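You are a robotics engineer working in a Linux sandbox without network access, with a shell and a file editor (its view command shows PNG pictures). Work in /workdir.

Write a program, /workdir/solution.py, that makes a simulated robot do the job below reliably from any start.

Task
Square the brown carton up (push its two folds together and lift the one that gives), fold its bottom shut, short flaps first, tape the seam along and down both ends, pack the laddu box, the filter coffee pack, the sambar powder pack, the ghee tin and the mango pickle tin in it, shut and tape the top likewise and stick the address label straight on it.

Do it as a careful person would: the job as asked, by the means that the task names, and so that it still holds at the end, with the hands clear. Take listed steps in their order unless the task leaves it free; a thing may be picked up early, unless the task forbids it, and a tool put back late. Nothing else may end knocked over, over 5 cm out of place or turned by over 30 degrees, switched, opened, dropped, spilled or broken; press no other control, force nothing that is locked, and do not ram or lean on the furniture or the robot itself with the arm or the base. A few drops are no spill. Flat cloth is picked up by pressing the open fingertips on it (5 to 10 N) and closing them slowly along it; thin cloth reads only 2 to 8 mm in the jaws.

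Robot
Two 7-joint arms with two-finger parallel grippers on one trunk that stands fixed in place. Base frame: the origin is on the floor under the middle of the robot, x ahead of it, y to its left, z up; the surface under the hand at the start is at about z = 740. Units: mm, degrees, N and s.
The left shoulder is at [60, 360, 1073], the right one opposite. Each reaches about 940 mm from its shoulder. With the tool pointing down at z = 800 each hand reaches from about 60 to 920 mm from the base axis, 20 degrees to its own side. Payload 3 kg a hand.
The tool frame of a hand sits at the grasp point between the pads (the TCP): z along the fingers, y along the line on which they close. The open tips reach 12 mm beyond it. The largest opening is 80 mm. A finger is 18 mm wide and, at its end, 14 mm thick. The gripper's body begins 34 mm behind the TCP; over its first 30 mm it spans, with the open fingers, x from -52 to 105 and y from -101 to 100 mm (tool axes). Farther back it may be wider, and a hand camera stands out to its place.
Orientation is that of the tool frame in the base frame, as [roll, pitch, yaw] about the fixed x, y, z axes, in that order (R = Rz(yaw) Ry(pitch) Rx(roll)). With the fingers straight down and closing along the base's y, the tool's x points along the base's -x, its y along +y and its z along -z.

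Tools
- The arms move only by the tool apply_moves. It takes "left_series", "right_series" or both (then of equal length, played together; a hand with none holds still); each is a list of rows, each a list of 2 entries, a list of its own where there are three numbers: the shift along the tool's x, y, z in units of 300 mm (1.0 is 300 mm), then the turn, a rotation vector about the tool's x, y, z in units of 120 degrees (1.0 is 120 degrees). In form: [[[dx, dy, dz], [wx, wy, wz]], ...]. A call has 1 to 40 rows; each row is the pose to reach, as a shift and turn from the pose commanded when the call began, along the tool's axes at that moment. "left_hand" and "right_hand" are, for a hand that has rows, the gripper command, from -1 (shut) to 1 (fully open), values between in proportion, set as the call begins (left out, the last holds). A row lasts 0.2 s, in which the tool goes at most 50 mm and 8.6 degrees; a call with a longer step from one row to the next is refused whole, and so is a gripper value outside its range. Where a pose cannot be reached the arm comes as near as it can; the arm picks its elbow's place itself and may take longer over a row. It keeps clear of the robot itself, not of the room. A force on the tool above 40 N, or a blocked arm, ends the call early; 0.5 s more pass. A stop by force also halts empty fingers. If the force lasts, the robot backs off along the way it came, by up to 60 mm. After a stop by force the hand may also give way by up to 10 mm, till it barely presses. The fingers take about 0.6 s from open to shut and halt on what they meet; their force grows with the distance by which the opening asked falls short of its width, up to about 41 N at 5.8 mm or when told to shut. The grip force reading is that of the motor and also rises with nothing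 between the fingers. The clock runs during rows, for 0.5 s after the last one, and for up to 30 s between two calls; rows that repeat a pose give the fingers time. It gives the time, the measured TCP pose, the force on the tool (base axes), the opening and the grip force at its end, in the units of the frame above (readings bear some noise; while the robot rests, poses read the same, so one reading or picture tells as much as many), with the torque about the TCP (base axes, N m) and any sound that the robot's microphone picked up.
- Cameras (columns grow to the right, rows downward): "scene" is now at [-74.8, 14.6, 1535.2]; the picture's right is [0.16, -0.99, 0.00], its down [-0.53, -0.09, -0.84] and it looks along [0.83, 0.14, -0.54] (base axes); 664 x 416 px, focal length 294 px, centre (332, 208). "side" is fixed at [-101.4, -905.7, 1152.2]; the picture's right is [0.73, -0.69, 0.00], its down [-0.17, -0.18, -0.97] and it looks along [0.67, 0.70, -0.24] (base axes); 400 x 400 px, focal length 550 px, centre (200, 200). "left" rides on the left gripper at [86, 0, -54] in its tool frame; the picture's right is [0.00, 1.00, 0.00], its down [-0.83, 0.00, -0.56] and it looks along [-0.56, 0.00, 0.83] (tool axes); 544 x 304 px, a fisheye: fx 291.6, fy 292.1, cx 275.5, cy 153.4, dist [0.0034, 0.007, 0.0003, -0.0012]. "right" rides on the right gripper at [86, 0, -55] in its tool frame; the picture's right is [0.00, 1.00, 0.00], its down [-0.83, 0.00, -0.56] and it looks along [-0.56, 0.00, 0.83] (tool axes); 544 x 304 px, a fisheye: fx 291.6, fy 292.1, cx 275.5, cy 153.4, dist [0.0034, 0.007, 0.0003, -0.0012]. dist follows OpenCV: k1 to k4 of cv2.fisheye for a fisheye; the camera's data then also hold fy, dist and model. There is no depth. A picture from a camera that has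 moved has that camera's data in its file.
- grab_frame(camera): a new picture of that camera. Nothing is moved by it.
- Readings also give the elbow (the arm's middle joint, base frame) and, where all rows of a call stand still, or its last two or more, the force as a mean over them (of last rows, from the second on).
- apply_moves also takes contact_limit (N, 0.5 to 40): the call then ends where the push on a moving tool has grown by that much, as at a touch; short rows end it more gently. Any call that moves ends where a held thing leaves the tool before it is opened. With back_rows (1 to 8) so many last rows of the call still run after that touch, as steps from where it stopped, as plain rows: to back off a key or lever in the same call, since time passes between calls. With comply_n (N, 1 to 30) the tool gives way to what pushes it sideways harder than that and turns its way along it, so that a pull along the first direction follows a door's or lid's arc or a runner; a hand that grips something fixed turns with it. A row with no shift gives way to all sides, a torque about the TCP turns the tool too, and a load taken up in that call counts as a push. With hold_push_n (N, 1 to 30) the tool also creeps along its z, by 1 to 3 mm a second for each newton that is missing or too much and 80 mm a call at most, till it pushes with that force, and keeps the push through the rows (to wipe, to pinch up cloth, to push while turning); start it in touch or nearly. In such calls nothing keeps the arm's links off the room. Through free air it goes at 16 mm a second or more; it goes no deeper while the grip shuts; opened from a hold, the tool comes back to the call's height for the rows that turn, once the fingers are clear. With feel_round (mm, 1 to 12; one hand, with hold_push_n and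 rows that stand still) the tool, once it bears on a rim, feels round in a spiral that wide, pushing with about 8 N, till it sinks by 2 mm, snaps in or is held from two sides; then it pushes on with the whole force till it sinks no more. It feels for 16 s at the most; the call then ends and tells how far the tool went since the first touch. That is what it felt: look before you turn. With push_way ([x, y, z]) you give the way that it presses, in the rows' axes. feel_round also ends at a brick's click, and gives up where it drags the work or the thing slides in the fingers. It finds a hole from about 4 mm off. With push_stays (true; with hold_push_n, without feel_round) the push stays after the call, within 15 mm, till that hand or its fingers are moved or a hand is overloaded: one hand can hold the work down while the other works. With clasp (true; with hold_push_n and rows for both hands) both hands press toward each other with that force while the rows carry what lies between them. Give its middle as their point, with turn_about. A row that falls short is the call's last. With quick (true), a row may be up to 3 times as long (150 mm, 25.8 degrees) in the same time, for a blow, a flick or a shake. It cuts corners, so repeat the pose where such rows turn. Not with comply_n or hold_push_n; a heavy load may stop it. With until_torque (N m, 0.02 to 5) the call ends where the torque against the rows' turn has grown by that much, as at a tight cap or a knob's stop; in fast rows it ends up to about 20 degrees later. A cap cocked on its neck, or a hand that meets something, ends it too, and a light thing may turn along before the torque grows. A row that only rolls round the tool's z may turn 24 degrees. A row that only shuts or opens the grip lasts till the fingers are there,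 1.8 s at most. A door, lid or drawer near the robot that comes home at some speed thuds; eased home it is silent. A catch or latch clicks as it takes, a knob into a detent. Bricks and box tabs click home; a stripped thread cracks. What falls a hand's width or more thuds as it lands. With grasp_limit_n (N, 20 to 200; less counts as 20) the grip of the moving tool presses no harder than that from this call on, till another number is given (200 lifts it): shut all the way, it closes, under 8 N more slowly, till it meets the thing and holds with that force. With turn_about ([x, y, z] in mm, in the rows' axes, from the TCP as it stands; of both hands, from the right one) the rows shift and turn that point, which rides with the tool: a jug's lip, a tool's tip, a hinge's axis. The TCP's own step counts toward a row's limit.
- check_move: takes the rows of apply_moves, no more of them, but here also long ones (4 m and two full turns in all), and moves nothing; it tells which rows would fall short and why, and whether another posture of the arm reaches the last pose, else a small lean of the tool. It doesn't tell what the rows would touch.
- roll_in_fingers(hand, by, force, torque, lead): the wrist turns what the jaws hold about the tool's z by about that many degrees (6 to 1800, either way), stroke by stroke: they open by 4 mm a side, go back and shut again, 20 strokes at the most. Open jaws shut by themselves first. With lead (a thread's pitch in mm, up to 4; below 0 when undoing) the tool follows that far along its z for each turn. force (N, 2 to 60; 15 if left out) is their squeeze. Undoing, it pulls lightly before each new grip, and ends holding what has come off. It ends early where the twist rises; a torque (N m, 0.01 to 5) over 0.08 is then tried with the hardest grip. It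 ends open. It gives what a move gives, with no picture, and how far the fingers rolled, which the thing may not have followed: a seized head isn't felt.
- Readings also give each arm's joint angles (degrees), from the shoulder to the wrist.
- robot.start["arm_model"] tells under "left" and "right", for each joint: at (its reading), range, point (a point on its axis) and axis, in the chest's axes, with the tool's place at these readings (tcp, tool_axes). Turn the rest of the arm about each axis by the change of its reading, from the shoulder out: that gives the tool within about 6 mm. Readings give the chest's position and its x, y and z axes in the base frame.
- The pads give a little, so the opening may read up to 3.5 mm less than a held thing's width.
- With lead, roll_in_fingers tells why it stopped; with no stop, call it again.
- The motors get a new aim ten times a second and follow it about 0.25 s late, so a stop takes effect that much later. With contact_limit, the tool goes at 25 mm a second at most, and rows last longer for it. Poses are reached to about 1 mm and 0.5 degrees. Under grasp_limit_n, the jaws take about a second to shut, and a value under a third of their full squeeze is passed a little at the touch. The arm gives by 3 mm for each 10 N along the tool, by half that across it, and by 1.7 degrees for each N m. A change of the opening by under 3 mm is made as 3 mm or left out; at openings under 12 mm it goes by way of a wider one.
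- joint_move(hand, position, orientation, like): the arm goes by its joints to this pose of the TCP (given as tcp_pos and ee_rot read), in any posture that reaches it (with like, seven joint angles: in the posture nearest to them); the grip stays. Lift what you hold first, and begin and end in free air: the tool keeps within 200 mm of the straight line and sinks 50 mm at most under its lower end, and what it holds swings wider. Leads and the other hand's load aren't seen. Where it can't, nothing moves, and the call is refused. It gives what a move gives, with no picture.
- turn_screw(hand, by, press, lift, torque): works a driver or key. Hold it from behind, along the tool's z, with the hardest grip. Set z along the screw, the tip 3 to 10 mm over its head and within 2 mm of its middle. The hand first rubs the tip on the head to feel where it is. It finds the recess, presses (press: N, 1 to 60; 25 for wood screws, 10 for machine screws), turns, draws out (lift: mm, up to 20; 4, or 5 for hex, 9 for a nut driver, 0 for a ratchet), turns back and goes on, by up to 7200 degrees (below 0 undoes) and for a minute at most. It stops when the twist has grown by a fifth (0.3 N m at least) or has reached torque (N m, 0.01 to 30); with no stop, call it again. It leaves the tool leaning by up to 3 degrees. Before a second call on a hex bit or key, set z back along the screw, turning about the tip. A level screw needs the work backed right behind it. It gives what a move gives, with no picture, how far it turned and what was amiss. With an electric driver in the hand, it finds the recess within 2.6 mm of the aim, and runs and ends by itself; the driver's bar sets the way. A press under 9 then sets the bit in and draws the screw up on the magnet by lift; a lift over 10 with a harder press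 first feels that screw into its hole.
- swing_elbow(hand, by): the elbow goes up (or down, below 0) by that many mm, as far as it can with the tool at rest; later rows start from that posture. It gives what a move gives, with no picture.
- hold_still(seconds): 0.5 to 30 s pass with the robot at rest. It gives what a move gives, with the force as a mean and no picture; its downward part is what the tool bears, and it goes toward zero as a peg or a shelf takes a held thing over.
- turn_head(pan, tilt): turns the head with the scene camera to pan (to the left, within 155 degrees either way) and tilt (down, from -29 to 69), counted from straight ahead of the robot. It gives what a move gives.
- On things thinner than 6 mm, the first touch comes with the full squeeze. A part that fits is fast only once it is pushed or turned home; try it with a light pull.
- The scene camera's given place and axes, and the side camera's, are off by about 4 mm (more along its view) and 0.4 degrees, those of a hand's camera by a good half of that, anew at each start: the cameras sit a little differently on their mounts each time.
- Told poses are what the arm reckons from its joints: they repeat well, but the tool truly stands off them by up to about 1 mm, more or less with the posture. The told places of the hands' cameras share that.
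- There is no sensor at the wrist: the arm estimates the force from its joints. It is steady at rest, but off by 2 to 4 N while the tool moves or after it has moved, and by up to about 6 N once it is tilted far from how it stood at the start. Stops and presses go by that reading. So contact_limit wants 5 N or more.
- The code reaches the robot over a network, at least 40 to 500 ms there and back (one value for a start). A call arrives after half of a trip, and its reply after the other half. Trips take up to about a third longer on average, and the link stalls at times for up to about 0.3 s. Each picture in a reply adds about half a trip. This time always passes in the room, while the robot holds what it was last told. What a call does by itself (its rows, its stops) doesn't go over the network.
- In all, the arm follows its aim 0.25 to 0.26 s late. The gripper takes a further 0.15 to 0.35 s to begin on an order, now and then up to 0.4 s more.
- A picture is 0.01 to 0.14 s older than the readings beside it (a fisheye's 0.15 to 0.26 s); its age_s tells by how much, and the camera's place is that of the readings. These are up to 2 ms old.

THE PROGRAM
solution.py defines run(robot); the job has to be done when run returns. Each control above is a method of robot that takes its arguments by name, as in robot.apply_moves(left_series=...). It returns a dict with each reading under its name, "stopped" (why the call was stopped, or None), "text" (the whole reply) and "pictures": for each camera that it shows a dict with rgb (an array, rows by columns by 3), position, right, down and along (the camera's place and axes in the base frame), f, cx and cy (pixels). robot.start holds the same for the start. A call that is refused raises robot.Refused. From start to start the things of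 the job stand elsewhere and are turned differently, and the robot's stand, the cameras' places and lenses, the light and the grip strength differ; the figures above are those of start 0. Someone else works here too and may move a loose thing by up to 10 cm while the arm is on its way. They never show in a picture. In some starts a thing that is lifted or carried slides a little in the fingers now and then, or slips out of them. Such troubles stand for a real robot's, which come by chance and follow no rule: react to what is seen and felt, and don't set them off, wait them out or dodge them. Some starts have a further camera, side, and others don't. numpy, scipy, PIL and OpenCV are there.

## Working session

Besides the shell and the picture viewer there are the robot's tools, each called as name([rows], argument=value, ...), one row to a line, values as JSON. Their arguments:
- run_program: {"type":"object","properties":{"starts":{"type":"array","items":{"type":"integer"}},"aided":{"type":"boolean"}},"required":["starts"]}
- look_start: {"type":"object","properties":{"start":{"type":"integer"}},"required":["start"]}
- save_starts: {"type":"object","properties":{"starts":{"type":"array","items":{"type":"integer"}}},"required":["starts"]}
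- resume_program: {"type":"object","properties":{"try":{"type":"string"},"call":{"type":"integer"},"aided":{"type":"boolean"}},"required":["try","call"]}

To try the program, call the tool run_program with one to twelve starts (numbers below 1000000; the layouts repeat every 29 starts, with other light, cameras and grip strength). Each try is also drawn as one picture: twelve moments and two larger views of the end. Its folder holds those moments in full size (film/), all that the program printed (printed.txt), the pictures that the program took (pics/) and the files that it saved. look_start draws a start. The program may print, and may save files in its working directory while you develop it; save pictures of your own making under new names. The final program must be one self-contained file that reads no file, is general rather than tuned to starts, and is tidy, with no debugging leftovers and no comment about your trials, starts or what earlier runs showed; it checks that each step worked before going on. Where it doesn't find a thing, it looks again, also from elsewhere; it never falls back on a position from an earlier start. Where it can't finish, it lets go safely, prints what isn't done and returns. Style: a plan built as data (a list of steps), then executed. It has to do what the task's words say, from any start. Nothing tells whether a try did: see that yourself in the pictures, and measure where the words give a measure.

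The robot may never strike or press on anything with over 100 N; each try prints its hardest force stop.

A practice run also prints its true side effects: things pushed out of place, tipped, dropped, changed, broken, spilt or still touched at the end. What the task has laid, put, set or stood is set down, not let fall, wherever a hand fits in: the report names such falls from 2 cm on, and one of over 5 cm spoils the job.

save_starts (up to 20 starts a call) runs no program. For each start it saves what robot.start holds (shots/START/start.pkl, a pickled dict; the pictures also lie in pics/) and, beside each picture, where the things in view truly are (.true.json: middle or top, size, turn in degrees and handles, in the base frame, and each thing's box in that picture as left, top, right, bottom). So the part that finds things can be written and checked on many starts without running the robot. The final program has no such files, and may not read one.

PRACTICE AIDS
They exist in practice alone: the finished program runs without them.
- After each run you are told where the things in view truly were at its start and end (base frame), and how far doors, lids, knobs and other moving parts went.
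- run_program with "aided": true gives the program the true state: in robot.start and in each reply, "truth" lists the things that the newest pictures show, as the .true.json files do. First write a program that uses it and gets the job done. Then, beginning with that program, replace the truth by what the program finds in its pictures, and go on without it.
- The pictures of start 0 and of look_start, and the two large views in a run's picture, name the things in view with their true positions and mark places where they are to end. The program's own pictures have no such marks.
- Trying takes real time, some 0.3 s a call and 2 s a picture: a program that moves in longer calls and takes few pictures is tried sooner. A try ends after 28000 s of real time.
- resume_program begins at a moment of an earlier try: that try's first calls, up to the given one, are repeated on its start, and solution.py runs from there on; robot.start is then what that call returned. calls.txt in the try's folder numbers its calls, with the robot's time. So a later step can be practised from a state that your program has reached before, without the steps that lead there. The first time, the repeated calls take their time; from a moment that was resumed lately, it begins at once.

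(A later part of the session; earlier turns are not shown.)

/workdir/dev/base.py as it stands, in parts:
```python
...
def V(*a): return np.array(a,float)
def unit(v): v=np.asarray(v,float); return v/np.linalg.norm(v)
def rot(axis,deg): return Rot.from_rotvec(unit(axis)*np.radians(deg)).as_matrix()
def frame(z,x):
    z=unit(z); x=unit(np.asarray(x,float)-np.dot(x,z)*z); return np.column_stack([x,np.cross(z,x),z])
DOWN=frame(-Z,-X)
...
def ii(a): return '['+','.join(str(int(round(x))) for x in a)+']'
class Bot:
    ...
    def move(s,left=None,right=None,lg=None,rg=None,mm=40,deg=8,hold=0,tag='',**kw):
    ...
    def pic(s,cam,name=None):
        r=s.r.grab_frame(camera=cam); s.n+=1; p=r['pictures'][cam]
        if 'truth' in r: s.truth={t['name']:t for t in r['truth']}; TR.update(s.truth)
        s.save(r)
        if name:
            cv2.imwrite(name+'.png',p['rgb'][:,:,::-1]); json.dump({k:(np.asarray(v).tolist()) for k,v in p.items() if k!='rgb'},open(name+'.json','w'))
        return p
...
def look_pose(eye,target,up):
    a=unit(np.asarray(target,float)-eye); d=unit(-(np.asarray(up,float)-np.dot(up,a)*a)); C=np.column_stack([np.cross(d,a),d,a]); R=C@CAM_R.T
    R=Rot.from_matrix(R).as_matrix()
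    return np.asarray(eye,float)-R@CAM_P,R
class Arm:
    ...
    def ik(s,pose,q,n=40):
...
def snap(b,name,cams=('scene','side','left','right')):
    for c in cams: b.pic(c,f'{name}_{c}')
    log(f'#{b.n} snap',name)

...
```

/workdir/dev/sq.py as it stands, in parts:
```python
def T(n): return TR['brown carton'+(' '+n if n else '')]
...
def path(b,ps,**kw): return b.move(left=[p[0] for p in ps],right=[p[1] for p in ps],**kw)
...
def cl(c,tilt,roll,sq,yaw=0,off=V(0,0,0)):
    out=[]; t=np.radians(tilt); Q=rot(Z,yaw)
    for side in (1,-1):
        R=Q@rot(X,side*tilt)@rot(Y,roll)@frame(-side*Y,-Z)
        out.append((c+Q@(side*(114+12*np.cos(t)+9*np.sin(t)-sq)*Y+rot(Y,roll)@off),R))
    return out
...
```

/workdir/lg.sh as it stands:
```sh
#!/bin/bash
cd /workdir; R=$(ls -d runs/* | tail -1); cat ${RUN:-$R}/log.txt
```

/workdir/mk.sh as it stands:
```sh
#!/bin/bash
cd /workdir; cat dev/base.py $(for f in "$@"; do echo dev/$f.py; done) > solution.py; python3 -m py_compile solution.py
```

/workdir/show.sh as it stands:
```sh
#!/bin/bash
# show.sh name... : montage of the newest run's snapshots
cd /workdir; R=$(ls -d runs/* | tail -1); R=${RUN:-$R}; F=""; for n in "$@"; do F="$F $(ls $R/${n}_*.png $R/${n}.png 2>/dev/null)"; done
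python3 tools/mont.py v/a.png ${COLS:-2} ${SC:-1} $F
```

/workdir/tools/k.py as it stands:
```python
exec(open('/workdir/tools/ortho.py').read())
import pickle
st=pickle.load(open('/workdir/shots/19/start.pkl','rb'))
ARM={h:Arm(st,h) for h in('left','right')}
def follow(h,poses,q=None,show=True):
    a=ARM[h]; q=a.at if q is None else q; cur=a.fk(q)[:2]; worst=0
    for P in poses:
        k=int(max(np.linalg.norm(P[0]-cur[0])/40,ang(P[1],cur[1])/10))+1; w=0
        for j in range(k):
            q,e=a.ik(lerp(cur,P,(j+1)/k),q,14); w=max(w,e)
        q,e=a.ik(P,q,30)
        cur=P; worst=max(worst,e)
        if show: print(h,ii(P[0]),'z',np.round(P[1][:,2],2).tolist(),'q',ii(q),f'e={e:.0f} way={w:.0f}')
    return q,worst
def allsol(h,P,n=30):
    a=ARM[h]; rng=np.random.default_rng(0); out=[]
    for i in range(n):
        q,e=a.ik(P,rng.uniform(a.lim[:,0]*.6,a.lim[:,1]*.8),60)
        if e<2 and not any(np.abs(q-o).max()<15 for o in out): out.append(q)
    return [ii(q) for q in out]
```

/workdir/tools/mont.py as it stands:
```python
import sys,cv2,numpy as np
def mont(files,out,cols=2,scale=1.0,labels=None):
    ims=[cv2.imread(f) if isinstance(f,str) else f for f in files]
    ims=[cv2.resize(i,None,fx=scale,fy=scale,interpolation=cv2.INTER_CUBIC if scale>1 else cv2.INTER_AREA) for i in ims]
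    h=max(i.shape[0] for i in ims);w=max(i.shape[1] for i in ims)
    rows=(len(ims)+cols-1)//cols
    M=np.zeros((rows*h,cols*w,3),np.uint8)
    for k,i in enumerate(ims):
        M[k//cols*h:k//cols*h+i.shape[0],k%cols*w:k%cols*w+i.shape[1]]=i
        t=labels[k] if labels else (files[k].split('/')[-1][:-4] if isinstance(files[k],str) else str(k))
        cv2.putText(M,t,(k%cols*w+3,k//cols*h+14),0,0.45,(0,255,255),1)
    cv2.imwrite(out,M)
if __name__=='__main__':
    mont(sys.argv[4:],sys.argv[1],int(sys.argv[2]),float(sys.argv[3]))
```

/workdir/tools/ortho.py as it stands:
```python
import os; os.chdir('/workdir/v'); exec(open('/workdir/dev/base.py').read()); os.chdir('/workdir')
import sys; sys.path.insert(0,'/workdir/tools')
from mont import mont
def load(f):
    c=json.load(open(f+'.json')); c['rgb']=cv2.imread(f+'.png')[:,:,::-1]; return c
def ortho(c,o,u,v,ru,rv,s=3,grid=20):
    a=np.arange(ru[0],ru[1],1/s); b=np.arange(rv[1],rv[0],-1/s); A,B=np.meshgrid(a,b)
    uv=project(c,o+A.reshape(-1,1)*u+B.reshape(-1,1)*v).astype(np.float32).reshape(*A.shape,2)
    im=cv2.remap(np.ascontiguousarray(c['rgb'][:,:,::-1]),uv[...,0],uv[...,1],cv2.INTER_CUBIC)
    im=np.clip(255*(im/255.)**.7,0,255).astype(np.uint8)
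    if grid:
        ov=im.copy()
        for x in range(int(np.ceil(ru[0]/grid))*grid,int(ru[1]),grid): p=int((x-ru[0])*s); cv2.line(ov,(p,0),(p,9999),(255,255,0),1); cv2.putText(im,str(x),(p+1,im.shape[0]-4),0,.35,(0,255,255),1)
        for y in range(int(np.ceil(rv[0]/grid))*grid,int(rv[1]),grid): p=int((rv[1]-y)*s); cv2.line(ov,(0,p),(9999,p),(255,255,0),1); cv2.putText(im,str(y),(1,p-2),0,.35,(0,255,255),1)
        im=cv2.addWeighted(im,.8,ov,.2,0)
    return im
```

View /workdir/v/a.png

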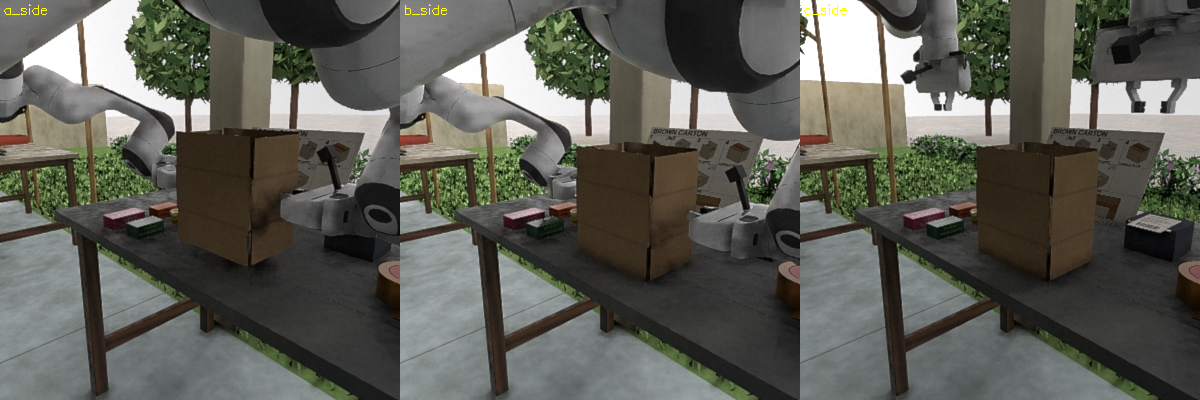

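```bash
cd /workdir; cat > dev/e7.py <<'EOF'
def run(robot):
    b=Bot(robot); b.showq=True
    L,R=cl(V(694,-60,940),0,90,-25,0)
    b.move(left=[(L[0]+V(0,50,60),cl(V(0,0,0),40,45,0)[0][1]),L],lg=30,right=(V(560,-330,1085),DOWN))
    b.pic('scene','a_scene'); b.pic('side','a_side')
    b.move(right=look_pose(V(470,-150,930),V(694,200,900),-Z)); b.pic('right','a_right')
    b.move(right=look_pose(V(694,-250,880),V(694,200,900),-Z)); b.pic('right','b_right')
EOF
./mk.sh sq e7
```

```text
(no output)
```

run_program(starts=[19], aided=true)

```text
start 19: the program ran to its end; ended at 9 s after 7 calls; force stops 0; side effects: none; picture: runs/018_start19/film.png
truly, at the start (base frame, mm): brown carton middle [715.0, -65.0, 742.0], turned -90.0 degrees; laddu box middle [630.0, 240.0, 757.0], turned 2.0 degrees; brown carton inside top [670.0, -65.0, 818.0], turned -90.0 degrees; filter coffee pack middle [630.0, 130.0, 758.0], turned 2.0 degrees; sambar powder pack middle [775.0, 240.0, 755.0], turned 2.0 degrees; ghee tin middle [755.0, 135.0, 760.0], turned -90.0 degrees; mango pickle tin middle [850.0, 135.0, 760.0], turned -90.0 degrees; address label middle [920.0, -310.0, 815.0], turned -90.0 degrees; brown carton back bottom flap middle [626.0, -215.0, 751.0], turned to 0.0 degrees (shut 90.0, open 0.0); brown carton right bottom flap middle [630.0, -250.0, 744.0], turned to -0.0 degrees (shut 90.0, open 0.0); brown carton back wall middle [715.0, -215.0, 751.0], turned to 178.0 degrees (shut 90.0, open 0.0); brown carton right wall middle [715.0, -251.0, 744.0], turned to 2.0 degrees (shut 90.0, open 0.0); brown carton back top flap middle [804.0, -215.0, 751.0], turned to 0.0 degrees (shut 90.0, open 0.0); brown carton front bottom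 flap middle [626.0, -65.0, 742.0], turned to 0.0 degrees (shut 90.0, open 0.0); brown carton left bottom flap middle [630.0, -30.0, 748.0], turned to 0.0 degrees (shut 90.0, open 0.0); red tape gun middle [744.0, -496.0, 769.0], turned 10.0 degrees
truly, at the end (base frame, mm): brown carton middle [715.0, -65.0, 742.0], turned -90.0 degrees; laddu box middle [630.0, 240.0, 757.0], turned 2.0 degrees; brown carton inside top [670.0, -65.0, 818.0], turned -90.0 degrees; filter coffee pack middle [630.0, 130.0, 758.0], turned 2.0 degrees; sambar powder pack middle [775.0, 240.0, 755.0], turned 2.0 degrees; ghee tin middle [755.0, 135.0, 760.0], turned -90.0 degrees; mango pickle tin middle [850.0, 135.0, 760.0], turned -90.0 degrees; address label middle [920.0, -310.0, 815.0], turned -90.0 degrees; brown carton back wall middle [715.0, -215.0, 751.0], turned to 178.0 degrees (shut 90.0, open 0.0); brown carton back bottom flap middle [626.0, -215.0, 751.0], turned to 0.0 degrees (shut 90.0, open 0.0); brown carton right wall middle [715.0, -251.0, 744.0], turned to 2.0 degrees (shut 90.0, open 0.0); brown carton right bottom flap middle [630.0, -250.0, 744.0], turned to -0.0 degrees (shut 90.0, open 0.0); brown carton back top flap middle [804.0, -215.0, 751.0], turned to 0.0 degrees (shut 90.0, open 0.0); brown carton front bottom flap middle [626.0, -65.0, 742.0], turned to 0.0 degrees (shut 90.0, open 0.0); brown carton left wall middle [715.0, -30.0, 748.0], turned to 2.0 degrees (shut 90.0, open 0.0); brown carton left bottom flap middle [630.0, -30.0, 748.0], turned to 0.0 degrees (shut 90.0, open 0.0)
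truly, parts that move: brown carton back bottom flap turns from 90 (shut) to 0 (open) degrees: 0 at the start, 0 to 0 on the way, 0 at the end; brown carton right bottom flap turns from 90 (shut) to 0 (open) degrees: -0 at the start, -0 to -0 on the way, -0 at the end; brown carton back wall turns from 90 (shut) to 0 (open) degrees: 178 at the start, 178 to 178 on the way, 178 at the end; brown carton right wall turns from 90 (shut) to 0 (open) degrees: 2 at the start, 2 to 2 on the way, 2 at the end; brown carton back top flap turns from 90 (shut) to 0 (open) degrees: 0 at the start, 0 to 0 on the way, 0 at the end; brown carton front bottom flap turns from 90 (shut) to 0 (open) degrees: 0 at the start, 0 to 0 on the way, 0 at the end; brown carton left bottom flap turns from 90 (shut) to 0 (open) degrees: 0 at the start, 0 to 0 on the way, 0 at the end; brown carton left wall turns from 90 (shut) to 0 (open) degrees: 2 at the start, 2 to 2 on the way, 2 at the end
```

```bash
cd /workdir; ./lg.sh; COLS=2 SC=1.4 ./show.sh a b
```

```text
#1  L[694,92,940] w30.3 q[-6,43,14,98,88,79,-50] R[560,-330,1084] q[3,-8,1,126,0,62,3] | C[715, -65, 742] y-90 t0 lw=2 
#4  R[522,-68,964] q[37,3,-4,138,116,21,-133] | C[715, -65, 742] y-90 t0 lw=2 
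#6  R[694,-158,925] F[-2,4,-1] q[17,33,-14,102,75,70,-130] | C[715, -65, 742] y-90 t0 lw=2 
```

View /workdir/v/a.png

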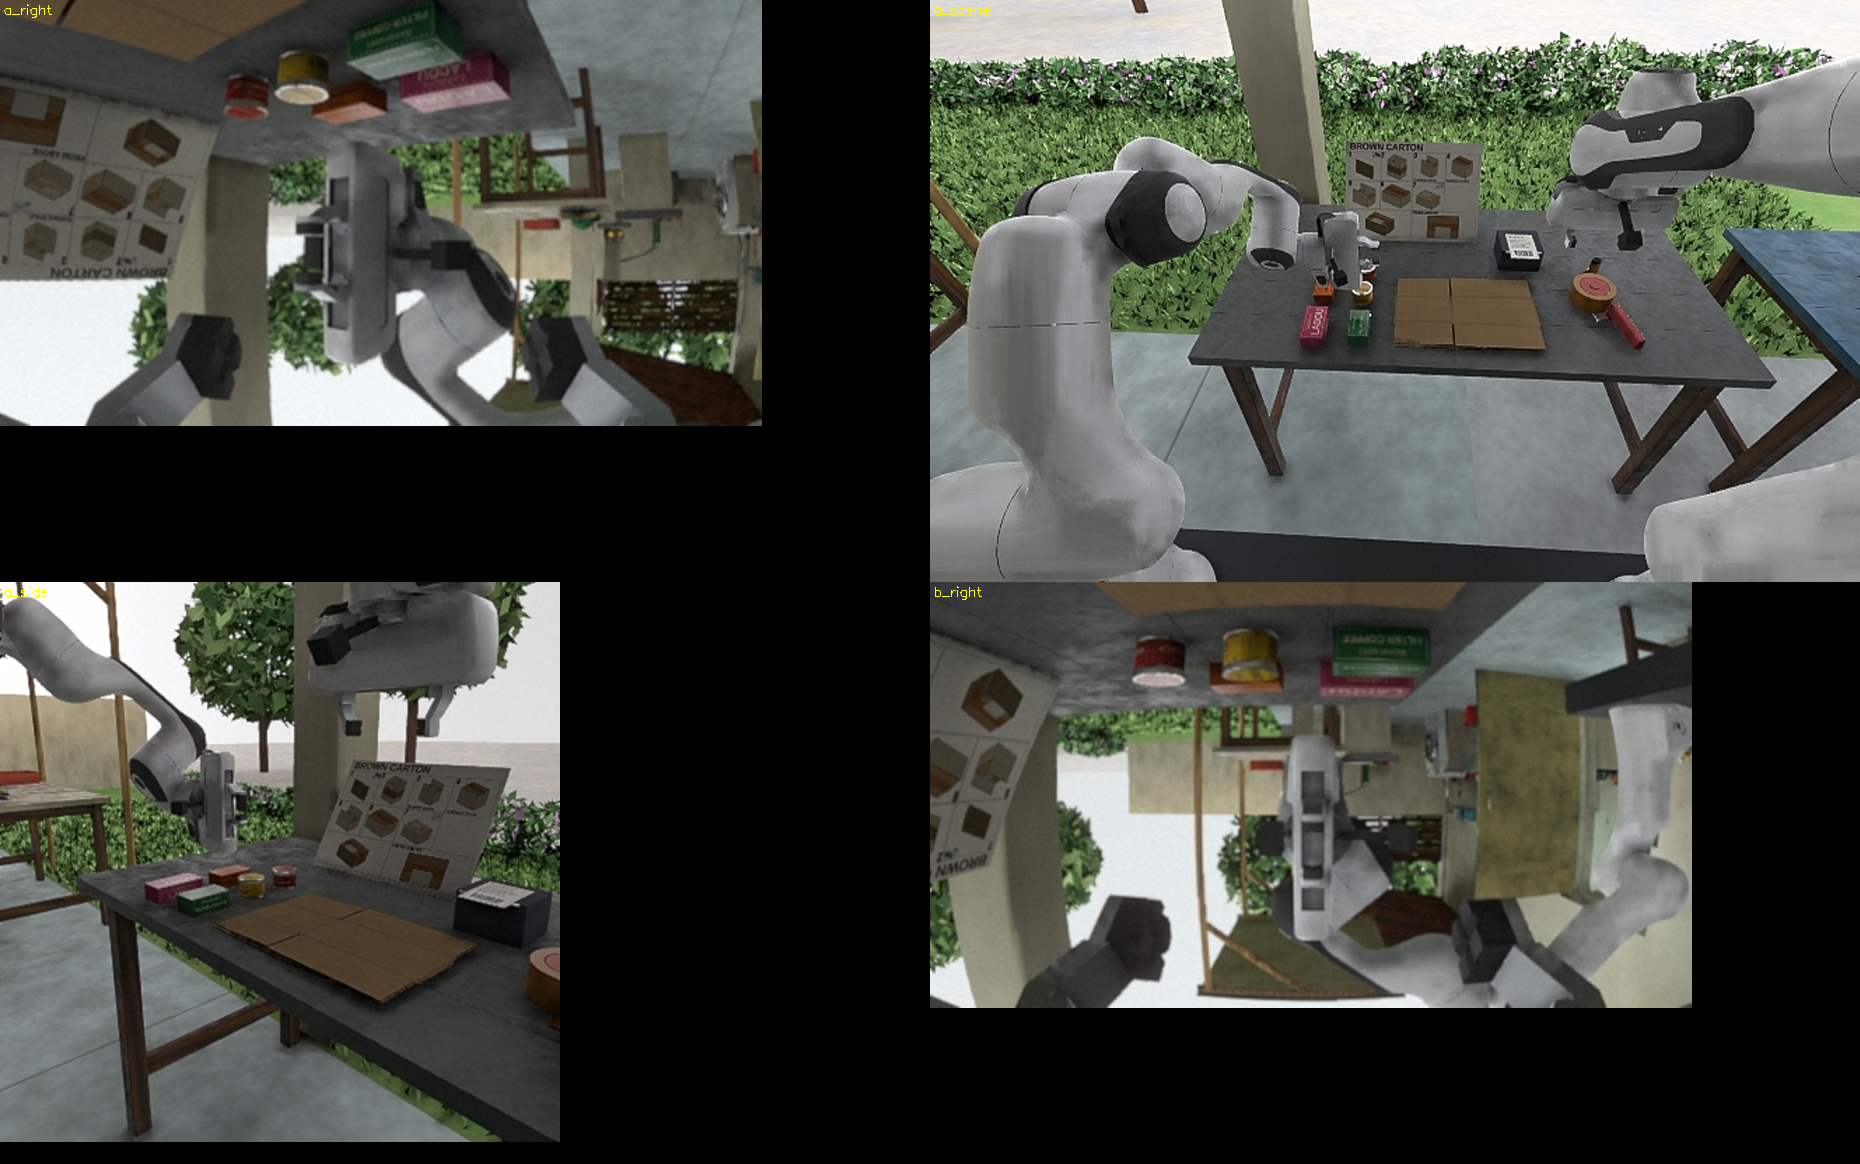

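```bash
cd /workdir; cat > dev/e7.py <<'EOF'
def FWD(t): return rot(Y,-t)@frame(-Z,X)
def run(robot):
    b=Bot(robot); b.showq=False
    R=FWD(35); H=V(728,-240,913)
    def arc(a,r=66):
        a=np.radians(a); n=V(0,-np.cos(a),np.sin(a)); p=H+r*V(0,np.sin(a),np.cos(a))+4*n
        return p+V(0,-14*(1 if a<1.57 else -1),14),R
    b.move(right=[(V(650,-400,1080),rot(Z,90)@DOWN),(V(680,-330,1060),FWD(0)),(arc(0)[0]+V(0,-30,30),R),(arc(0)[0]+V(0,-10,0),R)],rg=0)
    b.pic('side','a_side')
    a0=0
    for a1 in (20,45,70,89):
        b.move(right=[arc(a) for a in np.arange(a0,a1+.1,(a1-a0)/4)],mm=10)
        if a1 in(45,89): b.pic('side',f'b{a1}_side')
        b.move(right=[arc(a) for a in np.linspace(a1,max(0,a1-60),5)],mm=10); a0=max(0,a1-60)
    b.pic('right','c_right')
EOF
./mk.sh sq e7
```

```text
(no output)
```

resume_program(try="runs/017_start19", call=26, aided=true)

```text
start 19: the program ran to its end; ended at 79 s after 13 calls; force stops 1, the hardest at 40 N; side effects: none; picture: runs/019_start19/film.png
truly, at the start (base frame, mm): brown carton middle [715.0, -65.0, 742.0], turned -90.0 degrees; laddu box middle [630.0, 240.0, 757.0], turned 2.0 degrees; brown carton inside top [670.0, -65.0, 818.0], turned -90.0 degrees; filter coffee pack middle [630.0, 130.0, 758.0], turned 2.0 degrees; sambar powder pack middle [775.0, 240.0, 755.0], turned 2.0 degrees; ghee tin middle [755.0, 135.0, 760.0], turned -90.0 degrees; mango pickle tin middle [850.0, 135.0, 760.0], turned -90.0 degrees; address label middle [920.0, -310.0, 815.0], turned -90.0 degrees; brown carton back bottom flap middle [626.0, -215.0, 751.0], turned to 0.0 degrees (shut 90.0, open 0.0); brown carton right bottom flap middle [630.0, -250.0, 744.0], turned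 to -0.0 degrees (shut 90.0, open 0.0); brown carton back wall middle [715.0, -215.0, 751.0], turned to 178.0 degrees (shut 90.0, open 0.0); brown carton right wall middle [715.0, -251.0, 744.0], turned to 2.0 degrees (shut 90.0, open 0.0); brown carton back top flap middle [804.0, -215.0, 751.0], turned to 0.0 degrees (shut 90.0, open 0.0); brown carton front bottom flap middle [626.0, -65.0, 742.0], turned to 0.0 degrees (shut 90.0, open 0.0); brown carton left bottom flap middle [630.0, -30.0, 748.0], turned to 0.0 degrees (shut 90.0, open 0.0); red tape gun middle [744.0, -496.0, 769.0], turned 10.0 degrees
truly, at the end (base frame, mm): brown carton middle [627.0, -59.0, 866.0], turned -92.0 degrees; laddu box middle [630.0, 240.0, 757.0], turned 2.0 degrees; brown carton inside top [704.0, -61.0, 911.0], turned -92.0 degrees; filter coffee pack middle [630.0, 130.0, 758.0], turned 2.0 degrees; sambar powder pack middle [775.0, 240.0, 755.0], turned 2.0 degrees; ghee tin middle [755.0, 135.0, 760.0], turned -90.0 degrees; mango pickle tin middle [850.0, 135.0, 760.0], turned -90.0 degrees; address label middle [920.0, -310.0, 815.0], turned -90.0 degrees; brown carton right bottom flap middle [702.0, -163.0, 948.0], turned to 25.2 degrees (shut 90.0, open 0.0); brown carton right wall middle [701.0, -179.0, 866.0], turned to 85.3 degrees (shut 90.0, open 0.0); brown carton back bottom flap middle [781.0, -76.0, 955.0], turned to -1.5 degrees (shut 90.0, open 0.0); brown carton left bottom flap middle [707.0, 44.0, 951.0], turned to -0.1 degrees (shut 90.0, open 0.0); brown carton front bottom flap middle [627.0, -59.0, 955.0], turned to 0.0 degrees (shut 90.0, open 0.0); brown carton back wall middle [780.0, -76.0, 866.0], turned to 94.7 degrees (shut 90.0, open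 0.0); brown carton right top flap middle [700.0, -179.0, 782.0], turned to -0.0 degrees (shut 90.0, open 0.0); brown carton left wall middle [707.0, 44.0, 866.0], turned to 85.3 degrees (shut 90.0, open 0.0)
truly, parts that move: brown carton back bottom flap turns from 90 (shut) to 0 (open) degrees: 0 at the start, -2.3 to 0.1 on the way, -1.5 at the end; brown carton right bottom flap turns from 90 (shut) to 0 (open) degrees: -0 at the start, -0 to 53.8 on the way, 25.2 at the end; brown carton back wall turns from 90 (shut) to 0 (open) degrees: 178 at the start, 45 to 178 on the way, 94.7 at the end; brown carton right wall turns from 90 (shut) to 0 (open) degrees: 2 at the start, 2 to 135 on the way, 85.3 at the end; brown carton back top flap turns from 90 (shut) to 0 (open) degrees: 0 at the start, -0.9 to 0.2 on the way, -0.9 at the end; brown carton front bottom flap turns from 90 (shut) to 0 (open) degrees: 0 at the start, 0 to 0 on the way, 0 at the end; brown carton left bottom flap turns from 90 (shut) to 0 (open) degrees: 0 at the start, -0.1 to 0 on the way, -0.1 at the end; brown carton left wall turns from 90 (shut) to 0 (open) degrees: 2 at the start, 2 to 135 on the way, 85.3 at the end
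```

```bash
cd /workdir; ./lg.sh; COLS=4 SC=1 ./show.sh a b45 b89 c
```

```text
resumed /workdir/runs/017_start19/states.pkl 28
#29  R[728,-270,994] e[0,-2,1]/0 w0.0 | C[621, -130, 866] y-90 t90 lw=90 
#31  R[728,-236,992] | C[619, -109, 866] y-89 t90 rbf=1 rw=88 
#32  R[728,-258,993] | C[619, -109, 866] y-89 t90 lw=88 rbf=1 
#33  R[728,-210,980] e[0,0,4]/1 F[0,-2,4] | C[620, -72, 866] y-88 t90 rbf=6 rw=81 
#35  R[728,-258,994] | C[620, -72, 866] y-88 t90 lw=81 rbf=1 
#36  R[728,-191,966] e[0,2,12]/1 F[0,-1,20] | C[619, -64, 871] y-87 t90 rbf=20 rw=81 
#37  R[728,-246,993] | C[619, -58, 866] y-87 t90 lw=81 rbf=5 
#38  R[728,-186,942] e[0,2,10]/1 F[-2,-1,16] | C[626, -65, 871] y-92 t90 bbf=-2 rbf=54 rw=85 
#40  R[727,-226,987] | C[627, -59, 866] y-92 t90 bbf=-2 lw=85 rbf=25 
```

View /workdir/v/a.png

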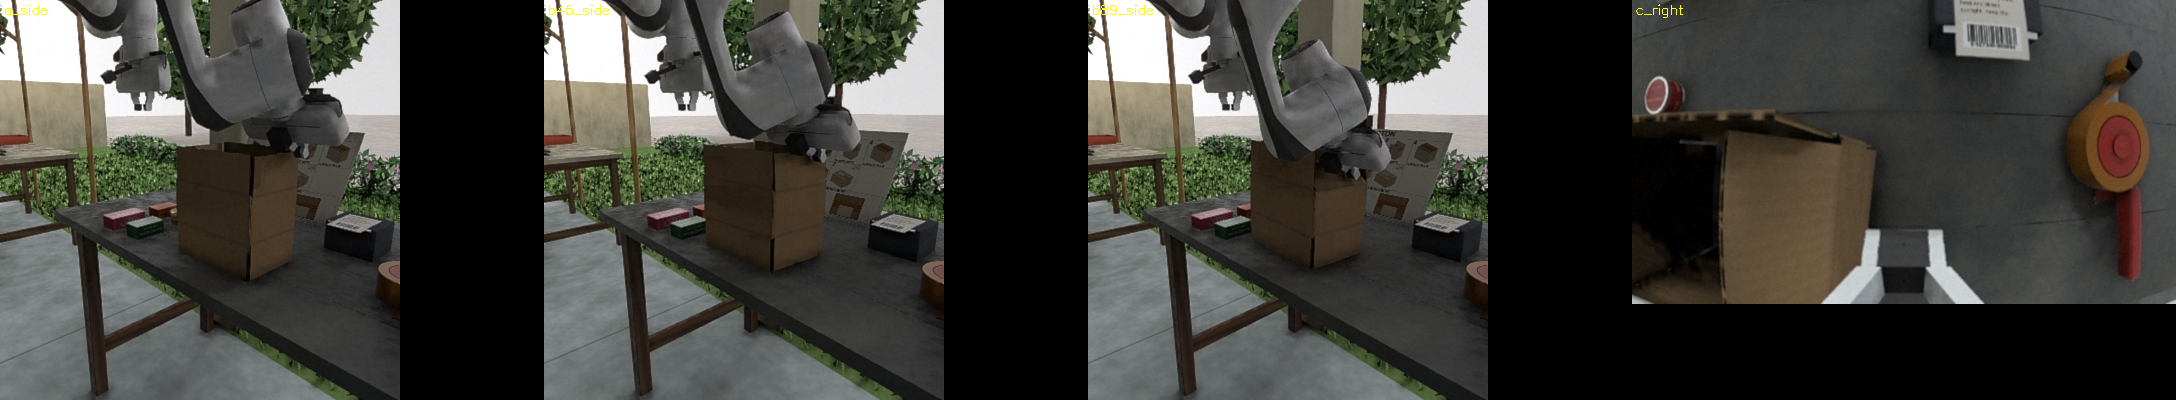

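```bash
cd /workdir; cat > dev/fl.py <<'EOF'
def touch(R,fy,P,n):
    """tool pose whose finger (centre at tool y=fy) touches the plane (P,n) at P"""
    m=R.T@n; sup=9*abs(m[0])+7*abs(m[1])+7*abs(m[2])
    return P+n*sup-R@V(0,fy,5),R
def shorts(c,top,a,r,off=0):
    out=[]; a=np.radians(a)
    for s in (1,-1):
        H=V(c[0],c[1]+s*110,top-4); d=V(0,-s*np.sin(a),np.cos(a)); n=V(0,s*np.cos(a),np.sin(a))
        out.append(touch(rot(X,-s*30)@DOWN,-s*47,H+r*d+(4+off)*n,n))
    return out
def up(ps,v): return [(p+v,R) for p,R in ps]
def foldshorts(b,c,top):
    path(b,[up(shorts(c,top,0,58,25),60*Z),shorts(c,top,0,58,10)],lg=80,rg=80,mm=20)
    path(b,[shorts(c,top,a,58) for a in (0,15,30,45)],mm=8)
    path(b,[shorts(c,top,a,r) for a,r in ((60,56),(75,54),(90,52))],mm=8)
    path(b,[shorts(c,top,a,r) for a,r in ((100,52),(110,52))],mm=4)
    snap(b,'a',('side','scene'))
    path(b,[shorts(c,top,a,52) for a in (90,70,50)],mm=10)
    path(b,[up(shorts(c,top,40,55),60*Z)],mm=20)
EOF
cat > dev/e7.py <<'EOF'
def run(robot):
    b=Bot(robot); c=V(698,-130,0); top=916.5
    foldshorts(b,c,top)
    R=frame(-Z,X); P=V(c[0]+42,c[1],top+12)
    b.move(left=(V(600,200,1080),DOWN),right=[(V(700,-300,1070),rot(Z,90)@DOWN),(P+110*Z,R)])
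    b.pic('right','b_right')
    b.move(right=(P+30*Z,R),mm=10)
    b.move(right=(P+10*Z,R),mm=4)
    b.move(right=(P,R),mm=3)
    snap(b,'c',('side','scene'))
EOF
./mk.sh sq fl e7
```

```text
(no output)
```

resume_program(try="runs/017_start19", call=26, aided=true)

```text
start 19: the program ran to its end; ended at 74 s after 15 calls; force stops 0; side effects: parcel left bottom is still touched; parcel right bottom is still touched; picture: runs/020_start19/film.png
truly, at the start (base frame, mm): brown carton middle [715.0, -65.0, 742.0], turned -90.0 degrees; laddu box middle [630.0, 240.0, 757.0], turned 2.0 degrees; brown carton inside top [670.0, -65.0, 818.0], turned -90.0 degrees; filter coffee pack middle [630.0, 130.0, 758.0], turned 2.0 degrees; sambar powder pack middle [775.0, 240.0, 755.0], turned 2.0 degrees; ghee tin middle [755.0, 135.0, 760.0], turned -90.0 degrees; mango pickle tin middle [850.0, 135.0, 760.0], turned -90.0 degrees; address label middle [920.0, -310.0, 815.0], turned -90.0 degrees; brown carton back bottom flap middle [626.0, -215.0, 751.0], turned to 0.0 degrees (shut 90.0, open 0.0); brown carton right bottom flap middle [630.0, -250.0, 744.0], turned to -0.0 degrees (shut 90.0, open 0.0); brown carton back wall middle [715.0, -215.0, 751.0], turned to 178.0 degrees (shut 90.0, open 0.0); brown carton right wall middle [715.0, -251.0, 744.0], turned to 2.0 degrees (shut 90.0, open 0.0); brown carton back top flap middle [804.0, -215.0, 751.0], turned to 0.0 degrees (shut 90.0, open 0.0); brown carton front bottom flap middle [626.0, -65.0, 742.0], turned to 0.0 degrees (shut 90.0, open 0.0); brown carton left bottom flap middle [630.0, -30.0, 748.0], turned to 0.0 degrees (shut 90.0, open 0.0); red tape gun middle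 [744.0, -496.0, 769.0], turned 10.0 degrees
truly, at the end (base frame, mm): brown carton middle [620.0, -125.0, 866.0], turned -90.0 degrees; laddu box middle [630.0, 240.0, 757.0], turned 2.0 degrees; brown carton inside top [697.0, -125.0, 911.0], turned -90.0 degrees; filter coffee pack middle [630.0, 130.0, 758.0], turned 2.0 degrees; sambar powder pack middle [775.0, 240.0, 755.0], turned 2.0 degrees; ghee tin middle [755.0, 135.0, 760.0], turned -90.0 degrees; mango pickle tin middle [850.0, 135.0, 760.0], turned -90.0 degrees; address label middle [920.0, -310.0, 815.0], turned -90.0 degrees; brown carton back bottom flap middle [774.0, -128.0, 955.0], turned to 0.1 degrees (shut 90.0, open 0.0); brown carton back wall middle [774.0, -128.0, 866.0], turned to 91.2 degrees (shut 90.0, open 0.0); brown carton right bottom flap middle [698.0, -200.0, 915.0], turned to 87.2 degrees (shut 90.0, open 0.0); brown carton left bottom flap middle [696.0, -53.0, 915.0], turned to 87.4 degrees (shut 90.0, open 0.0); brown carton front bottom flap middle [620.0, -125.0, 955.0], turned to 0.0 degrees (shut 90.0, open 0.0); brown carton right wall middle [697.0, -238.0, 866.0], turned to 88.8 degrees (shut 90.0, open 0.0); brown carton left wall middle [697.0, -14.0, 866.0], turned to 88.8 degrees (shut 90.0, open 0.0); brown carton back top flap middle [774.0, -128.0, 778.0], turned to 0.2 degrees (shut 90.0, open 0.0)
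truly, parts that move: brown carton back bottom flap turns from 90 (shut) to 0 (open) degrees: 0 at the start, 0 to 0.1 on the way, 0.1 at the end; brown carton right bottom flap turns from 90 (shut) to 0 (open) degrees: -0 at the start, -0 to 106 on the way, 87.2 at the end; brown carton back wall turns from 90 (shut) to 0 (open) degrees: 178 at the start, 89.8 to 178 on the way, 91.2 at the end; brown carton right wall turns from 90 (shut) to 0 (open) degrees: 2 at the start, 2 to 90.4 on the way, 88.8 at the end; brown carton back top flap turns from 90 (shut) to 0 (open) degrees: 0 at the start, 0 to 0.2 on the way, 0.2 at the end; brown carton front bottom flap turns from 90 (shut) to 0 (open) degrees: 0 at the start, 0 to 0 on the way, 0 at the end; brown carton left bottom flap turns from 90 (shut) to 0 (open) degrees: 0 at the start, 0 to 104.5 on the way, 87.4 at the end; brown carton left wall turns from 90 (shut) to 0 (open) degrees: 90.3 at the start, 88.8 to 90.4 on the way, 88.8 at the end
```

```bash
cd /workdir; ./lg.sh; COLS=3 SC=.9 ./show.sh a b c
```

```text
resumed /workdir/runs/017_start19/states.pkl 28
#29  L[697,47,951] w80.0 R[698,-307,952] w80.0 | C[621, -130, 866] y-90 t90 lw=90 
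#30  L[699,-5,943] e[1,4,0]/1 F[-1,5,2] R[698,-254,944] e[0,-3,1]/0 F[-1,-6,0] | C[621, -127, 866] y-90 t90 lbf=44 lw=90 rbf=40 
#31  L[699,-27,910] e[1,2,3]/1 F[-2,5,5] R[699,-233,910] e[1,-2,3]/0 F[0,-2,4] | C[622, -127, 866] y-90 t90 lbf=85 lw=90 rbf=85 
#32  L[699,-30,891] e[1,1,2]/1 F[-2,2,2] R[698,-230,891] e[0,0,3]/0 F[0,-2,3] | C[621, -127, 866] y-90 t90 lbf=104 lw=90 rbf=106 
#34 snap a
#35  L[698,-8,936] R[698,-252,936] F[-3,1,0] | C[620, -127, 866] y-90 t90 lbf=54 lw=90 rbf=54 
#36  L[698,-1,1003] R[698,-258,1004] | C[620, -127, 866] y-90 t90 lbf=54 lw=90 rbf=54 
#37  L[600,202,1079] R[740,-131,1039] | C[620, -127, 866] y-90 t90 lbf=54 lw=90 rbf=54 
#39  R[740,-131,960] | C[621, -126, 866] y-90 t90 lbf=64 lw=89 rbf=64 
#40  R[740,-130,940] F[0,-1,4] | C[620, -125, 866] y-90 t90 lbf=80 lw=89 rbf=79 
#41  R[740,-130,931] e[0,0,2]/0 F[0,-2,4] | C[620, -125, 866] y-90 t90 lbf=87 lw=89 rbf=87 
#43 snap c
```

View /workdir/v/a.png

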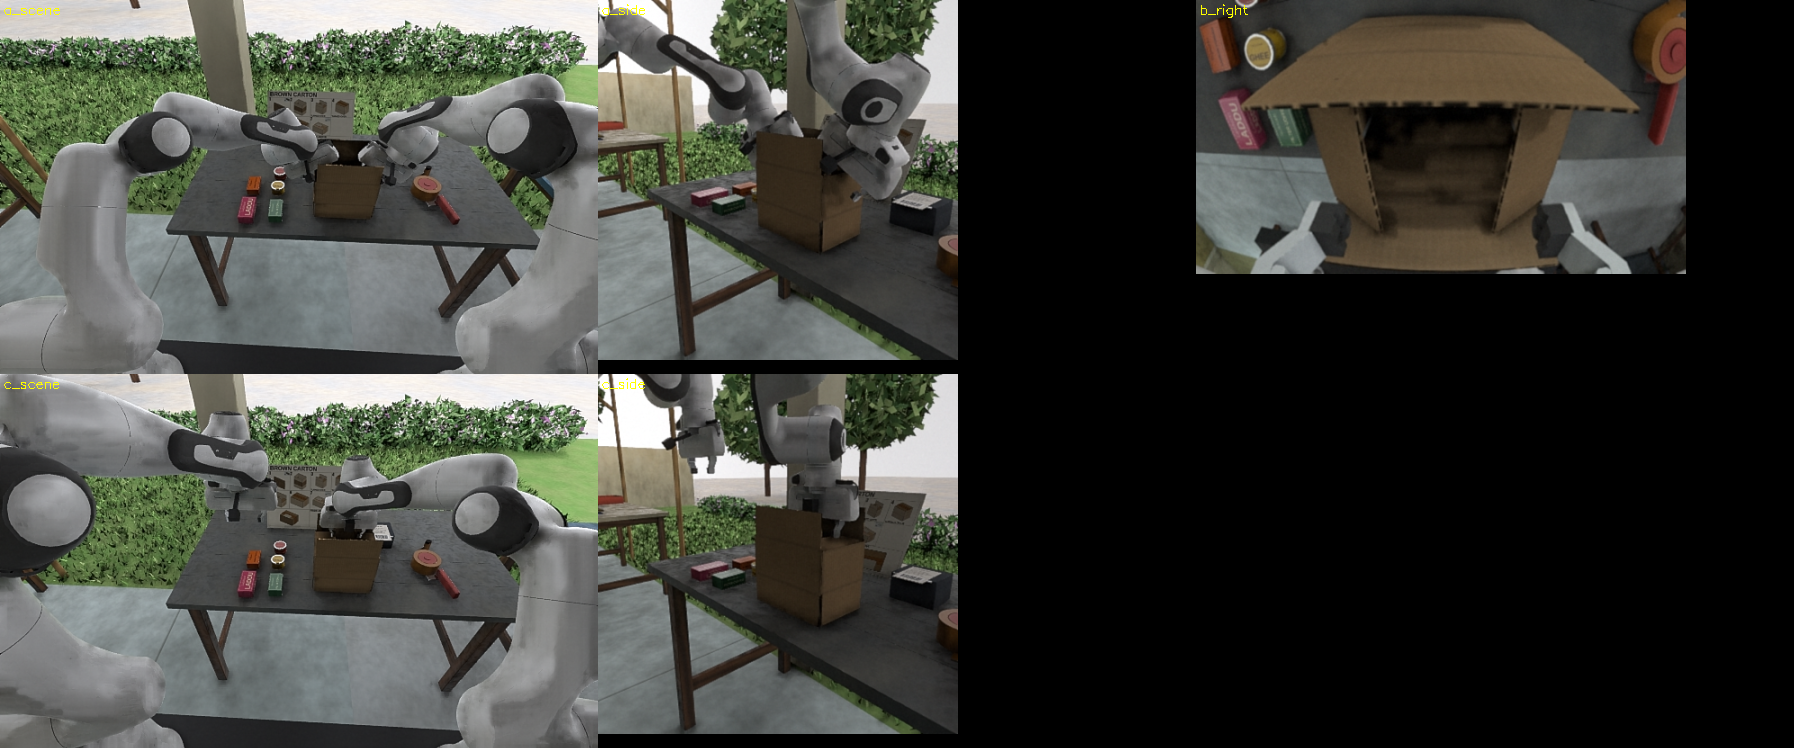

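```bash
cd /workdir; cat > /tmp/t.py <<'EOF'
exec(open('/workdir/tools/k.py').read())
GU=58; ROLLER=V(-(237-GU),-35,0)
def gun(c,nose,pitch):
    n=unit(nose); u=n*np.cos(np.radians(pitch))-Z*np.sin(np.radians(pitch)); R=frame(np.cross(Z,n),-u)
    return c-R@ROLLER,R
for top in (917,845):
  for psi in (-90,-70):
    n=rot(Z,psi)@X; c=V(698,-130,top+12)
    print('top',top,'psi',psi)
    ps=[(V(712,-520,950),DOWN),gun(c+126*n+20*Z,n,30),gun(c+126*n-60*Z,n,85),gun(c+100*n,n,80),gun(c,n,60),gun(c-126*n-60*Z,n,45)]
    follow('right',ps)
print(allsol('right',gun(V(698,-256,870),-Y,85)))
print(allsol('right',gun(V(698,0,870),-Y,45)))
R=rot(Y,-55)@DOWN
follow('left',[(V(590,-130,985),R),(V(665,-130,930),R)])
EOF
python3 /tmp/t.py
```

```text
top 917 psi -90
right [712,-520,950] z [-0.0, -0.0, -1.0] q [-11,28,-3,97,2,55,-15] e=0 way=0
right [698,-118,1069] z [1.0, 0.0, -0.0] q [13,11,13,130,164,56,-82] e=246 way=246
right [698,-275,1050] z [1.0, 0.0, -0.0] q [4,7,5,134,164,52,-13] e=136 way=229
right [698,-233,1111] z [1.0, 0.0, -0.0] q [10,2,3,130,164,44,-24] e=157 way=157
right [698,-71,1102] z [1.0, 0.0, -0.0] q [14,11,17,127,164,56,-58] e=276 way=275
right [698,98,1020] z [1.0, 0.0, -0.0] q [-16,99,91,102,164,86,-139] e=68 way=315
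top 917 psi -70
right [712,-520,950] z [-0.0, -0.0, -1.0] q [-11,28,-3,97,2,55,-15] e=0 way=0
right [694,-119,1069] z [0.94, 0.34, -0.0] q [15,11,6,125,164,45,-62] e=77 way=77
right [748,-267,1050] z [0.94, 0.34, -0.0] q [3,15,2,121,160,48,8] e=0 way=60
right [733,-227,1111] z [0.94, 0.34, -0.0] q [7,8,2,120,164,40,2] e=0 way=0
right [678,-74,1102] z [0.94, 0.34, -0.0] q [21,8,5,123,164,42,-37] e=104 way=104
right [620,84,1020] z [0.94, 0.34, -0.0] q [4,26,41,124,164,62,-75] e=215 way=219
top 845 psi -90
right [712,-520,950] z [-0.0, -0.0, -1.0] q [-11,28,-3,97,2,55,-15] e=0 way=0
right [698,-118,997] z [1.0, 0.0, -0.0] q [-7,22,35,132,164,67,-84] e=244 way=250
right [698,-275,978] z [1.0, 0.0, -0.0] q [-74,88,79,132,164,59,-84] e=21 way=218
right [698,-233,1039] z [1.0, 0.0, -0.0] q [-70,99,87,133,164,63,-106] e=56 way=56
right [698,-71,1030] z [1.0, 0.0, -0.0] q [-45,99,88,124,164,79,-125] e=58 way=58
right [698,98,948] z [1.0, 0.0, -0.0] q [-16,99,84,100,164,85,-131] e=50 way=51
top 845 psi -70
right [712,-520,950] z [-0.0, -0.0, -1.0] q [-11,28,-3,97,2,55,-15] e=0 way=0
right [694,-119,997] z [0.94, 0.34, -0.0] q [7,19,14,126,164,55,-65] e=82 way=83
right [748,-267,978] z [0.94, 0.34, -0.0] q [0,23,4,121,161,56,4] e=0 way=65
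right [733,-227,1039] z [0.94, 0.34, -0.0] q [6,15,3,123,164,49,-1] e=6 way=6
right [678,-74,1030] z [0.94, 0.34, -0.0] q [14,15,12,126,164,51,-38] e=112 way=112
right [620,84,948] z [0.94, 0.34, -0.0] q [-30,96,79,118,164,70,-127] e=14 way=170
[]
['[-99,-93,97,53,164,-28,61]', '[35,36,10,96,-128,60,-85]', '[-83,-92,89,99,-37,-3,-97]', '[48,36,-5,96,-123,55,-82]', '[97,93,-91,100,-29,-3,-104]']
left [590,-130,985] z [0.82, 0.0, -0.57] q [41,26,7,104,-86,39,113] e=0 way=0
left [665,-130,930] z [0.82, 0.0, -0.57] q [39,40,4,91,-88,35,112] e=0 way=0
```

```bash
cd /workdir; cat > /tmp/t.py <<'EOF'
exec(open('/workdir/tools/k.py').read())
GU=58
def gun(c,nose,pitch,g=0,rho=0):
    n=unit(nose); u=n*np.cos(np.radians(pitch))-Z*np.sin(np.radians(pitch)); R=frame(np.cross(Z,n),-u)
    return c-R@V(-(237-GU),-35,0),R@rot(X,rho)@rot(Y,-g)
a=ARM['right']
for top in (917,845):
 for cx,cy in ((670,-110),(670,-170)):
  for psi,g in ((-90,0),(-90,10),(-100,0),(-100,10),(-110,0),(-110,10),(-120,0)):
    n=rot(Z,psi)@X; c=V(cx,cy,top+12)
    ps=[gun(c-126*n-60*Z,n,45,g),gun(c,n,60,g),gun(c+100*n,n,80,g),gun(c+126*n-60*Z,n,85,g)]
    q=V(35,36,10,96,-128,60,-85); s=''
    for P in ps:
        q,e=a.ik(P,q,60); s+=f' {ii(q[[2,3,4,5]])}e{e:.0f}'
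    print(top,cx,cy,psi,g,s)
EOF
python3 /tmp/t.py
```

```text
917 670 -110 -90 0  [7,99,-125,62]e0 [4,121,-136,52]e0 [0,132,-156,44]e0 [1,136,-164,52]e0
917 670 -110 -90 10  [8,95,-112,61]e0 [4,118,-121,46]e0 [0,128,-146,31]e0 [1,132,-159,37]e0
917 670 -110 -100 0  [5,87,-115,66]e0 [3,117,-123,59]e0 [0,135,-139,51]e0 [1,140,-147,57]e0
917 670 -110 -100 10  [7,82,-103,67]e0 [4,114,-110,55]e0 [0,132,-129,40]e0 [1,137,-141,43]e0
917 670 -110 -110 0  [4,73,-107,71]e0 [1,112,-113,66]e0 [1,137,-124,60]e0 [3,143,-131,64]e0
917 670 -110 -110 10  [4,65,-94,73]e0 [1,109,-100,63]e0 [0,134,-114,51]e0 [2,140,-124,52]e0
917 670 -110 -120 0  [1,54,-98,76]e0 [-1,106,-103,73]e0 [1,135,-111,70]e0 [4,142,-116,73]e0
917 670 -170 -90 0  [6,108,-130,61]e0 [3,126,-142,49]e0 [2,134,-164,43]e6 [1,138,-164,51]e44
917 670 -170 -90 10  [7,105,-116,59]e0 [4,124,-128,42]e0 [-2,129,-158,29]e0 [2,133,-164,36]e23
917 670 -170 -100 0  [5,98,-119,65]e0 [3,123,-129,56]e0 [-1,138,-148,48]e0 [0,142,-156,55]e0
917 670 -170 -100 10  [6,94,-107,65]e0 [3,121,-115,51]e0 [-2,134,-138,36]e0 [-1,138,-151,40]e0
917 670 -170 -110 0  [3,86,-110,69]e0 [2,119,-118,63]e0 [0,140,-132,56]e0 [1,146,-139,61]e0
917 670 -170 -110 10  [5,80,-99,71]e0 [3,116,-105,60]e0 [-1,137,-121,46]e0 [0,143,-133,48]e0
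917 670 -170 -120 0  [2,72,-103,74]e0 [1,113,-108,71]e0 [1,140,-117,66]e0 [3,147,-123,69]e0
845 670 -110 -90 0  [6,97,-127,65]e0 [3,122,-139,58]e0 [0,135,-158,54]e0 [1,137,-164,62]e6
845 670 -110 -90 10  [7,93,-115,63]e0 [4,119,-126,51]e0 [1,131,-151,40]e0 [1,134,-162,46]e0
845 670 -110 -100 0  [4,85,-117,68]e0 [2,118,-126,63]e0 [0,137,-142,59]e0 [1,141,-149,66]e0
845 670 -110 -100 10  [6,80,-105,68]e0 [3,115,-114,58]e0 [0,134,-134,47]e0 [1,138,-145,51]e0
845 670 -110 -110 0  [3,70,-108,72]e0 [0,112,-115,69]e0 [0,137,-127,66]e0 [2,142,-133,71]e0
845 670 -110 -110 10  [3,63,-96,73]e0 [0,109,-103,65]e0 [0,135,-119,55]e0 [2,140,-128,58]e0
845 670 -110 -120 0  [-1,49,-97,75]e0 [-3,106,-104,75]e0 [-1,136,-113,74]e0 [2,141,-117,77]e0
845 670 -170 -90 0  [5,107,-132,65]e0 [2,128,-145,57]e0 [2,137,-164,53]e14 [-3,139,-164,62]e51
845 670 -170 -90 10  [7,104,-119,62]e0 [3,125,-133,48]e0 [-1,133,-161,38]e0 [2,135,-164,46]e33
845 670 -170 -100 0  [4,96,-122,68]e0 [2,124,-132,62]e0 [-1,140,-151,57]e0 [-1,143,-158,65]e0
845 670 -170 -100 10  [5,92,-109,66]e0 [2,121,-120,55]e0 [-1,137,-143,44]e0 [0,140,-154,50]e0
845 670 -170 -110 0  [3,83,-112,71]e0 [0,119,-120,67]e0 [-1,141,-135,63]e0 [0,145,-141,69]e0
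845 670 -170 -110 10  [5,78,-101,71]e0 [2,116,-108,62]e0 [-1,139,-127,51]e0 [1,143,-137,55]e0
845 670 -170 -120 0  [2,69,-104,75]e0 [-1,113,-109,73]e0 [0,141,-120,71]e0 [2,146,-125,75]e0
```

```bash
cd /workdir; cat >> dev/fl.py <<'EOF'
def longf(c,top,s,a,r,R,fy,off=0,dy=0):
    a=np.radians(a); H=V(c[0]+s*75,c[1]+dy,top); d=V(-s*np.sin(a),0,np.cos(a)); n=V(s*np.cos(a),0,np.sin(a))
    return touch(R,fy,H+r*d+(4+off)*n,n)
EOF
cat > dev/e7.py <<'EOF'
def run(robot):
    b=Bot(robot); c=V(697,-126,0); top=916.5; b.showq=True
    R=rot(Y,-50)@DOWN
    A=lambda a,r,off=0: longf(c,top,-1,a,r,R,0,off)
    b.move(left=[(V(520,50,1030),rot(Y,-30)@DOWN),A(0,66,50),A(0,66,8)],lg=30); b.showq=False
    for a,r in ((0,66),(10,63),(20,60),(35,56),(50,52),(70,48),(90,45)):
        b.move(left=A(a,r),mm=5)
    snap(b,'a',('side','scene'))
    b.move(left=A(90,45,-3),mm=3)
    P,Q=b.cmd['right']
    b.move(right=(P+100*Z,Q),mm=15)
    snap(b,'b',('side','right'))
EOF
./mk.sh sq fl e7
```

```text
(no output)
```

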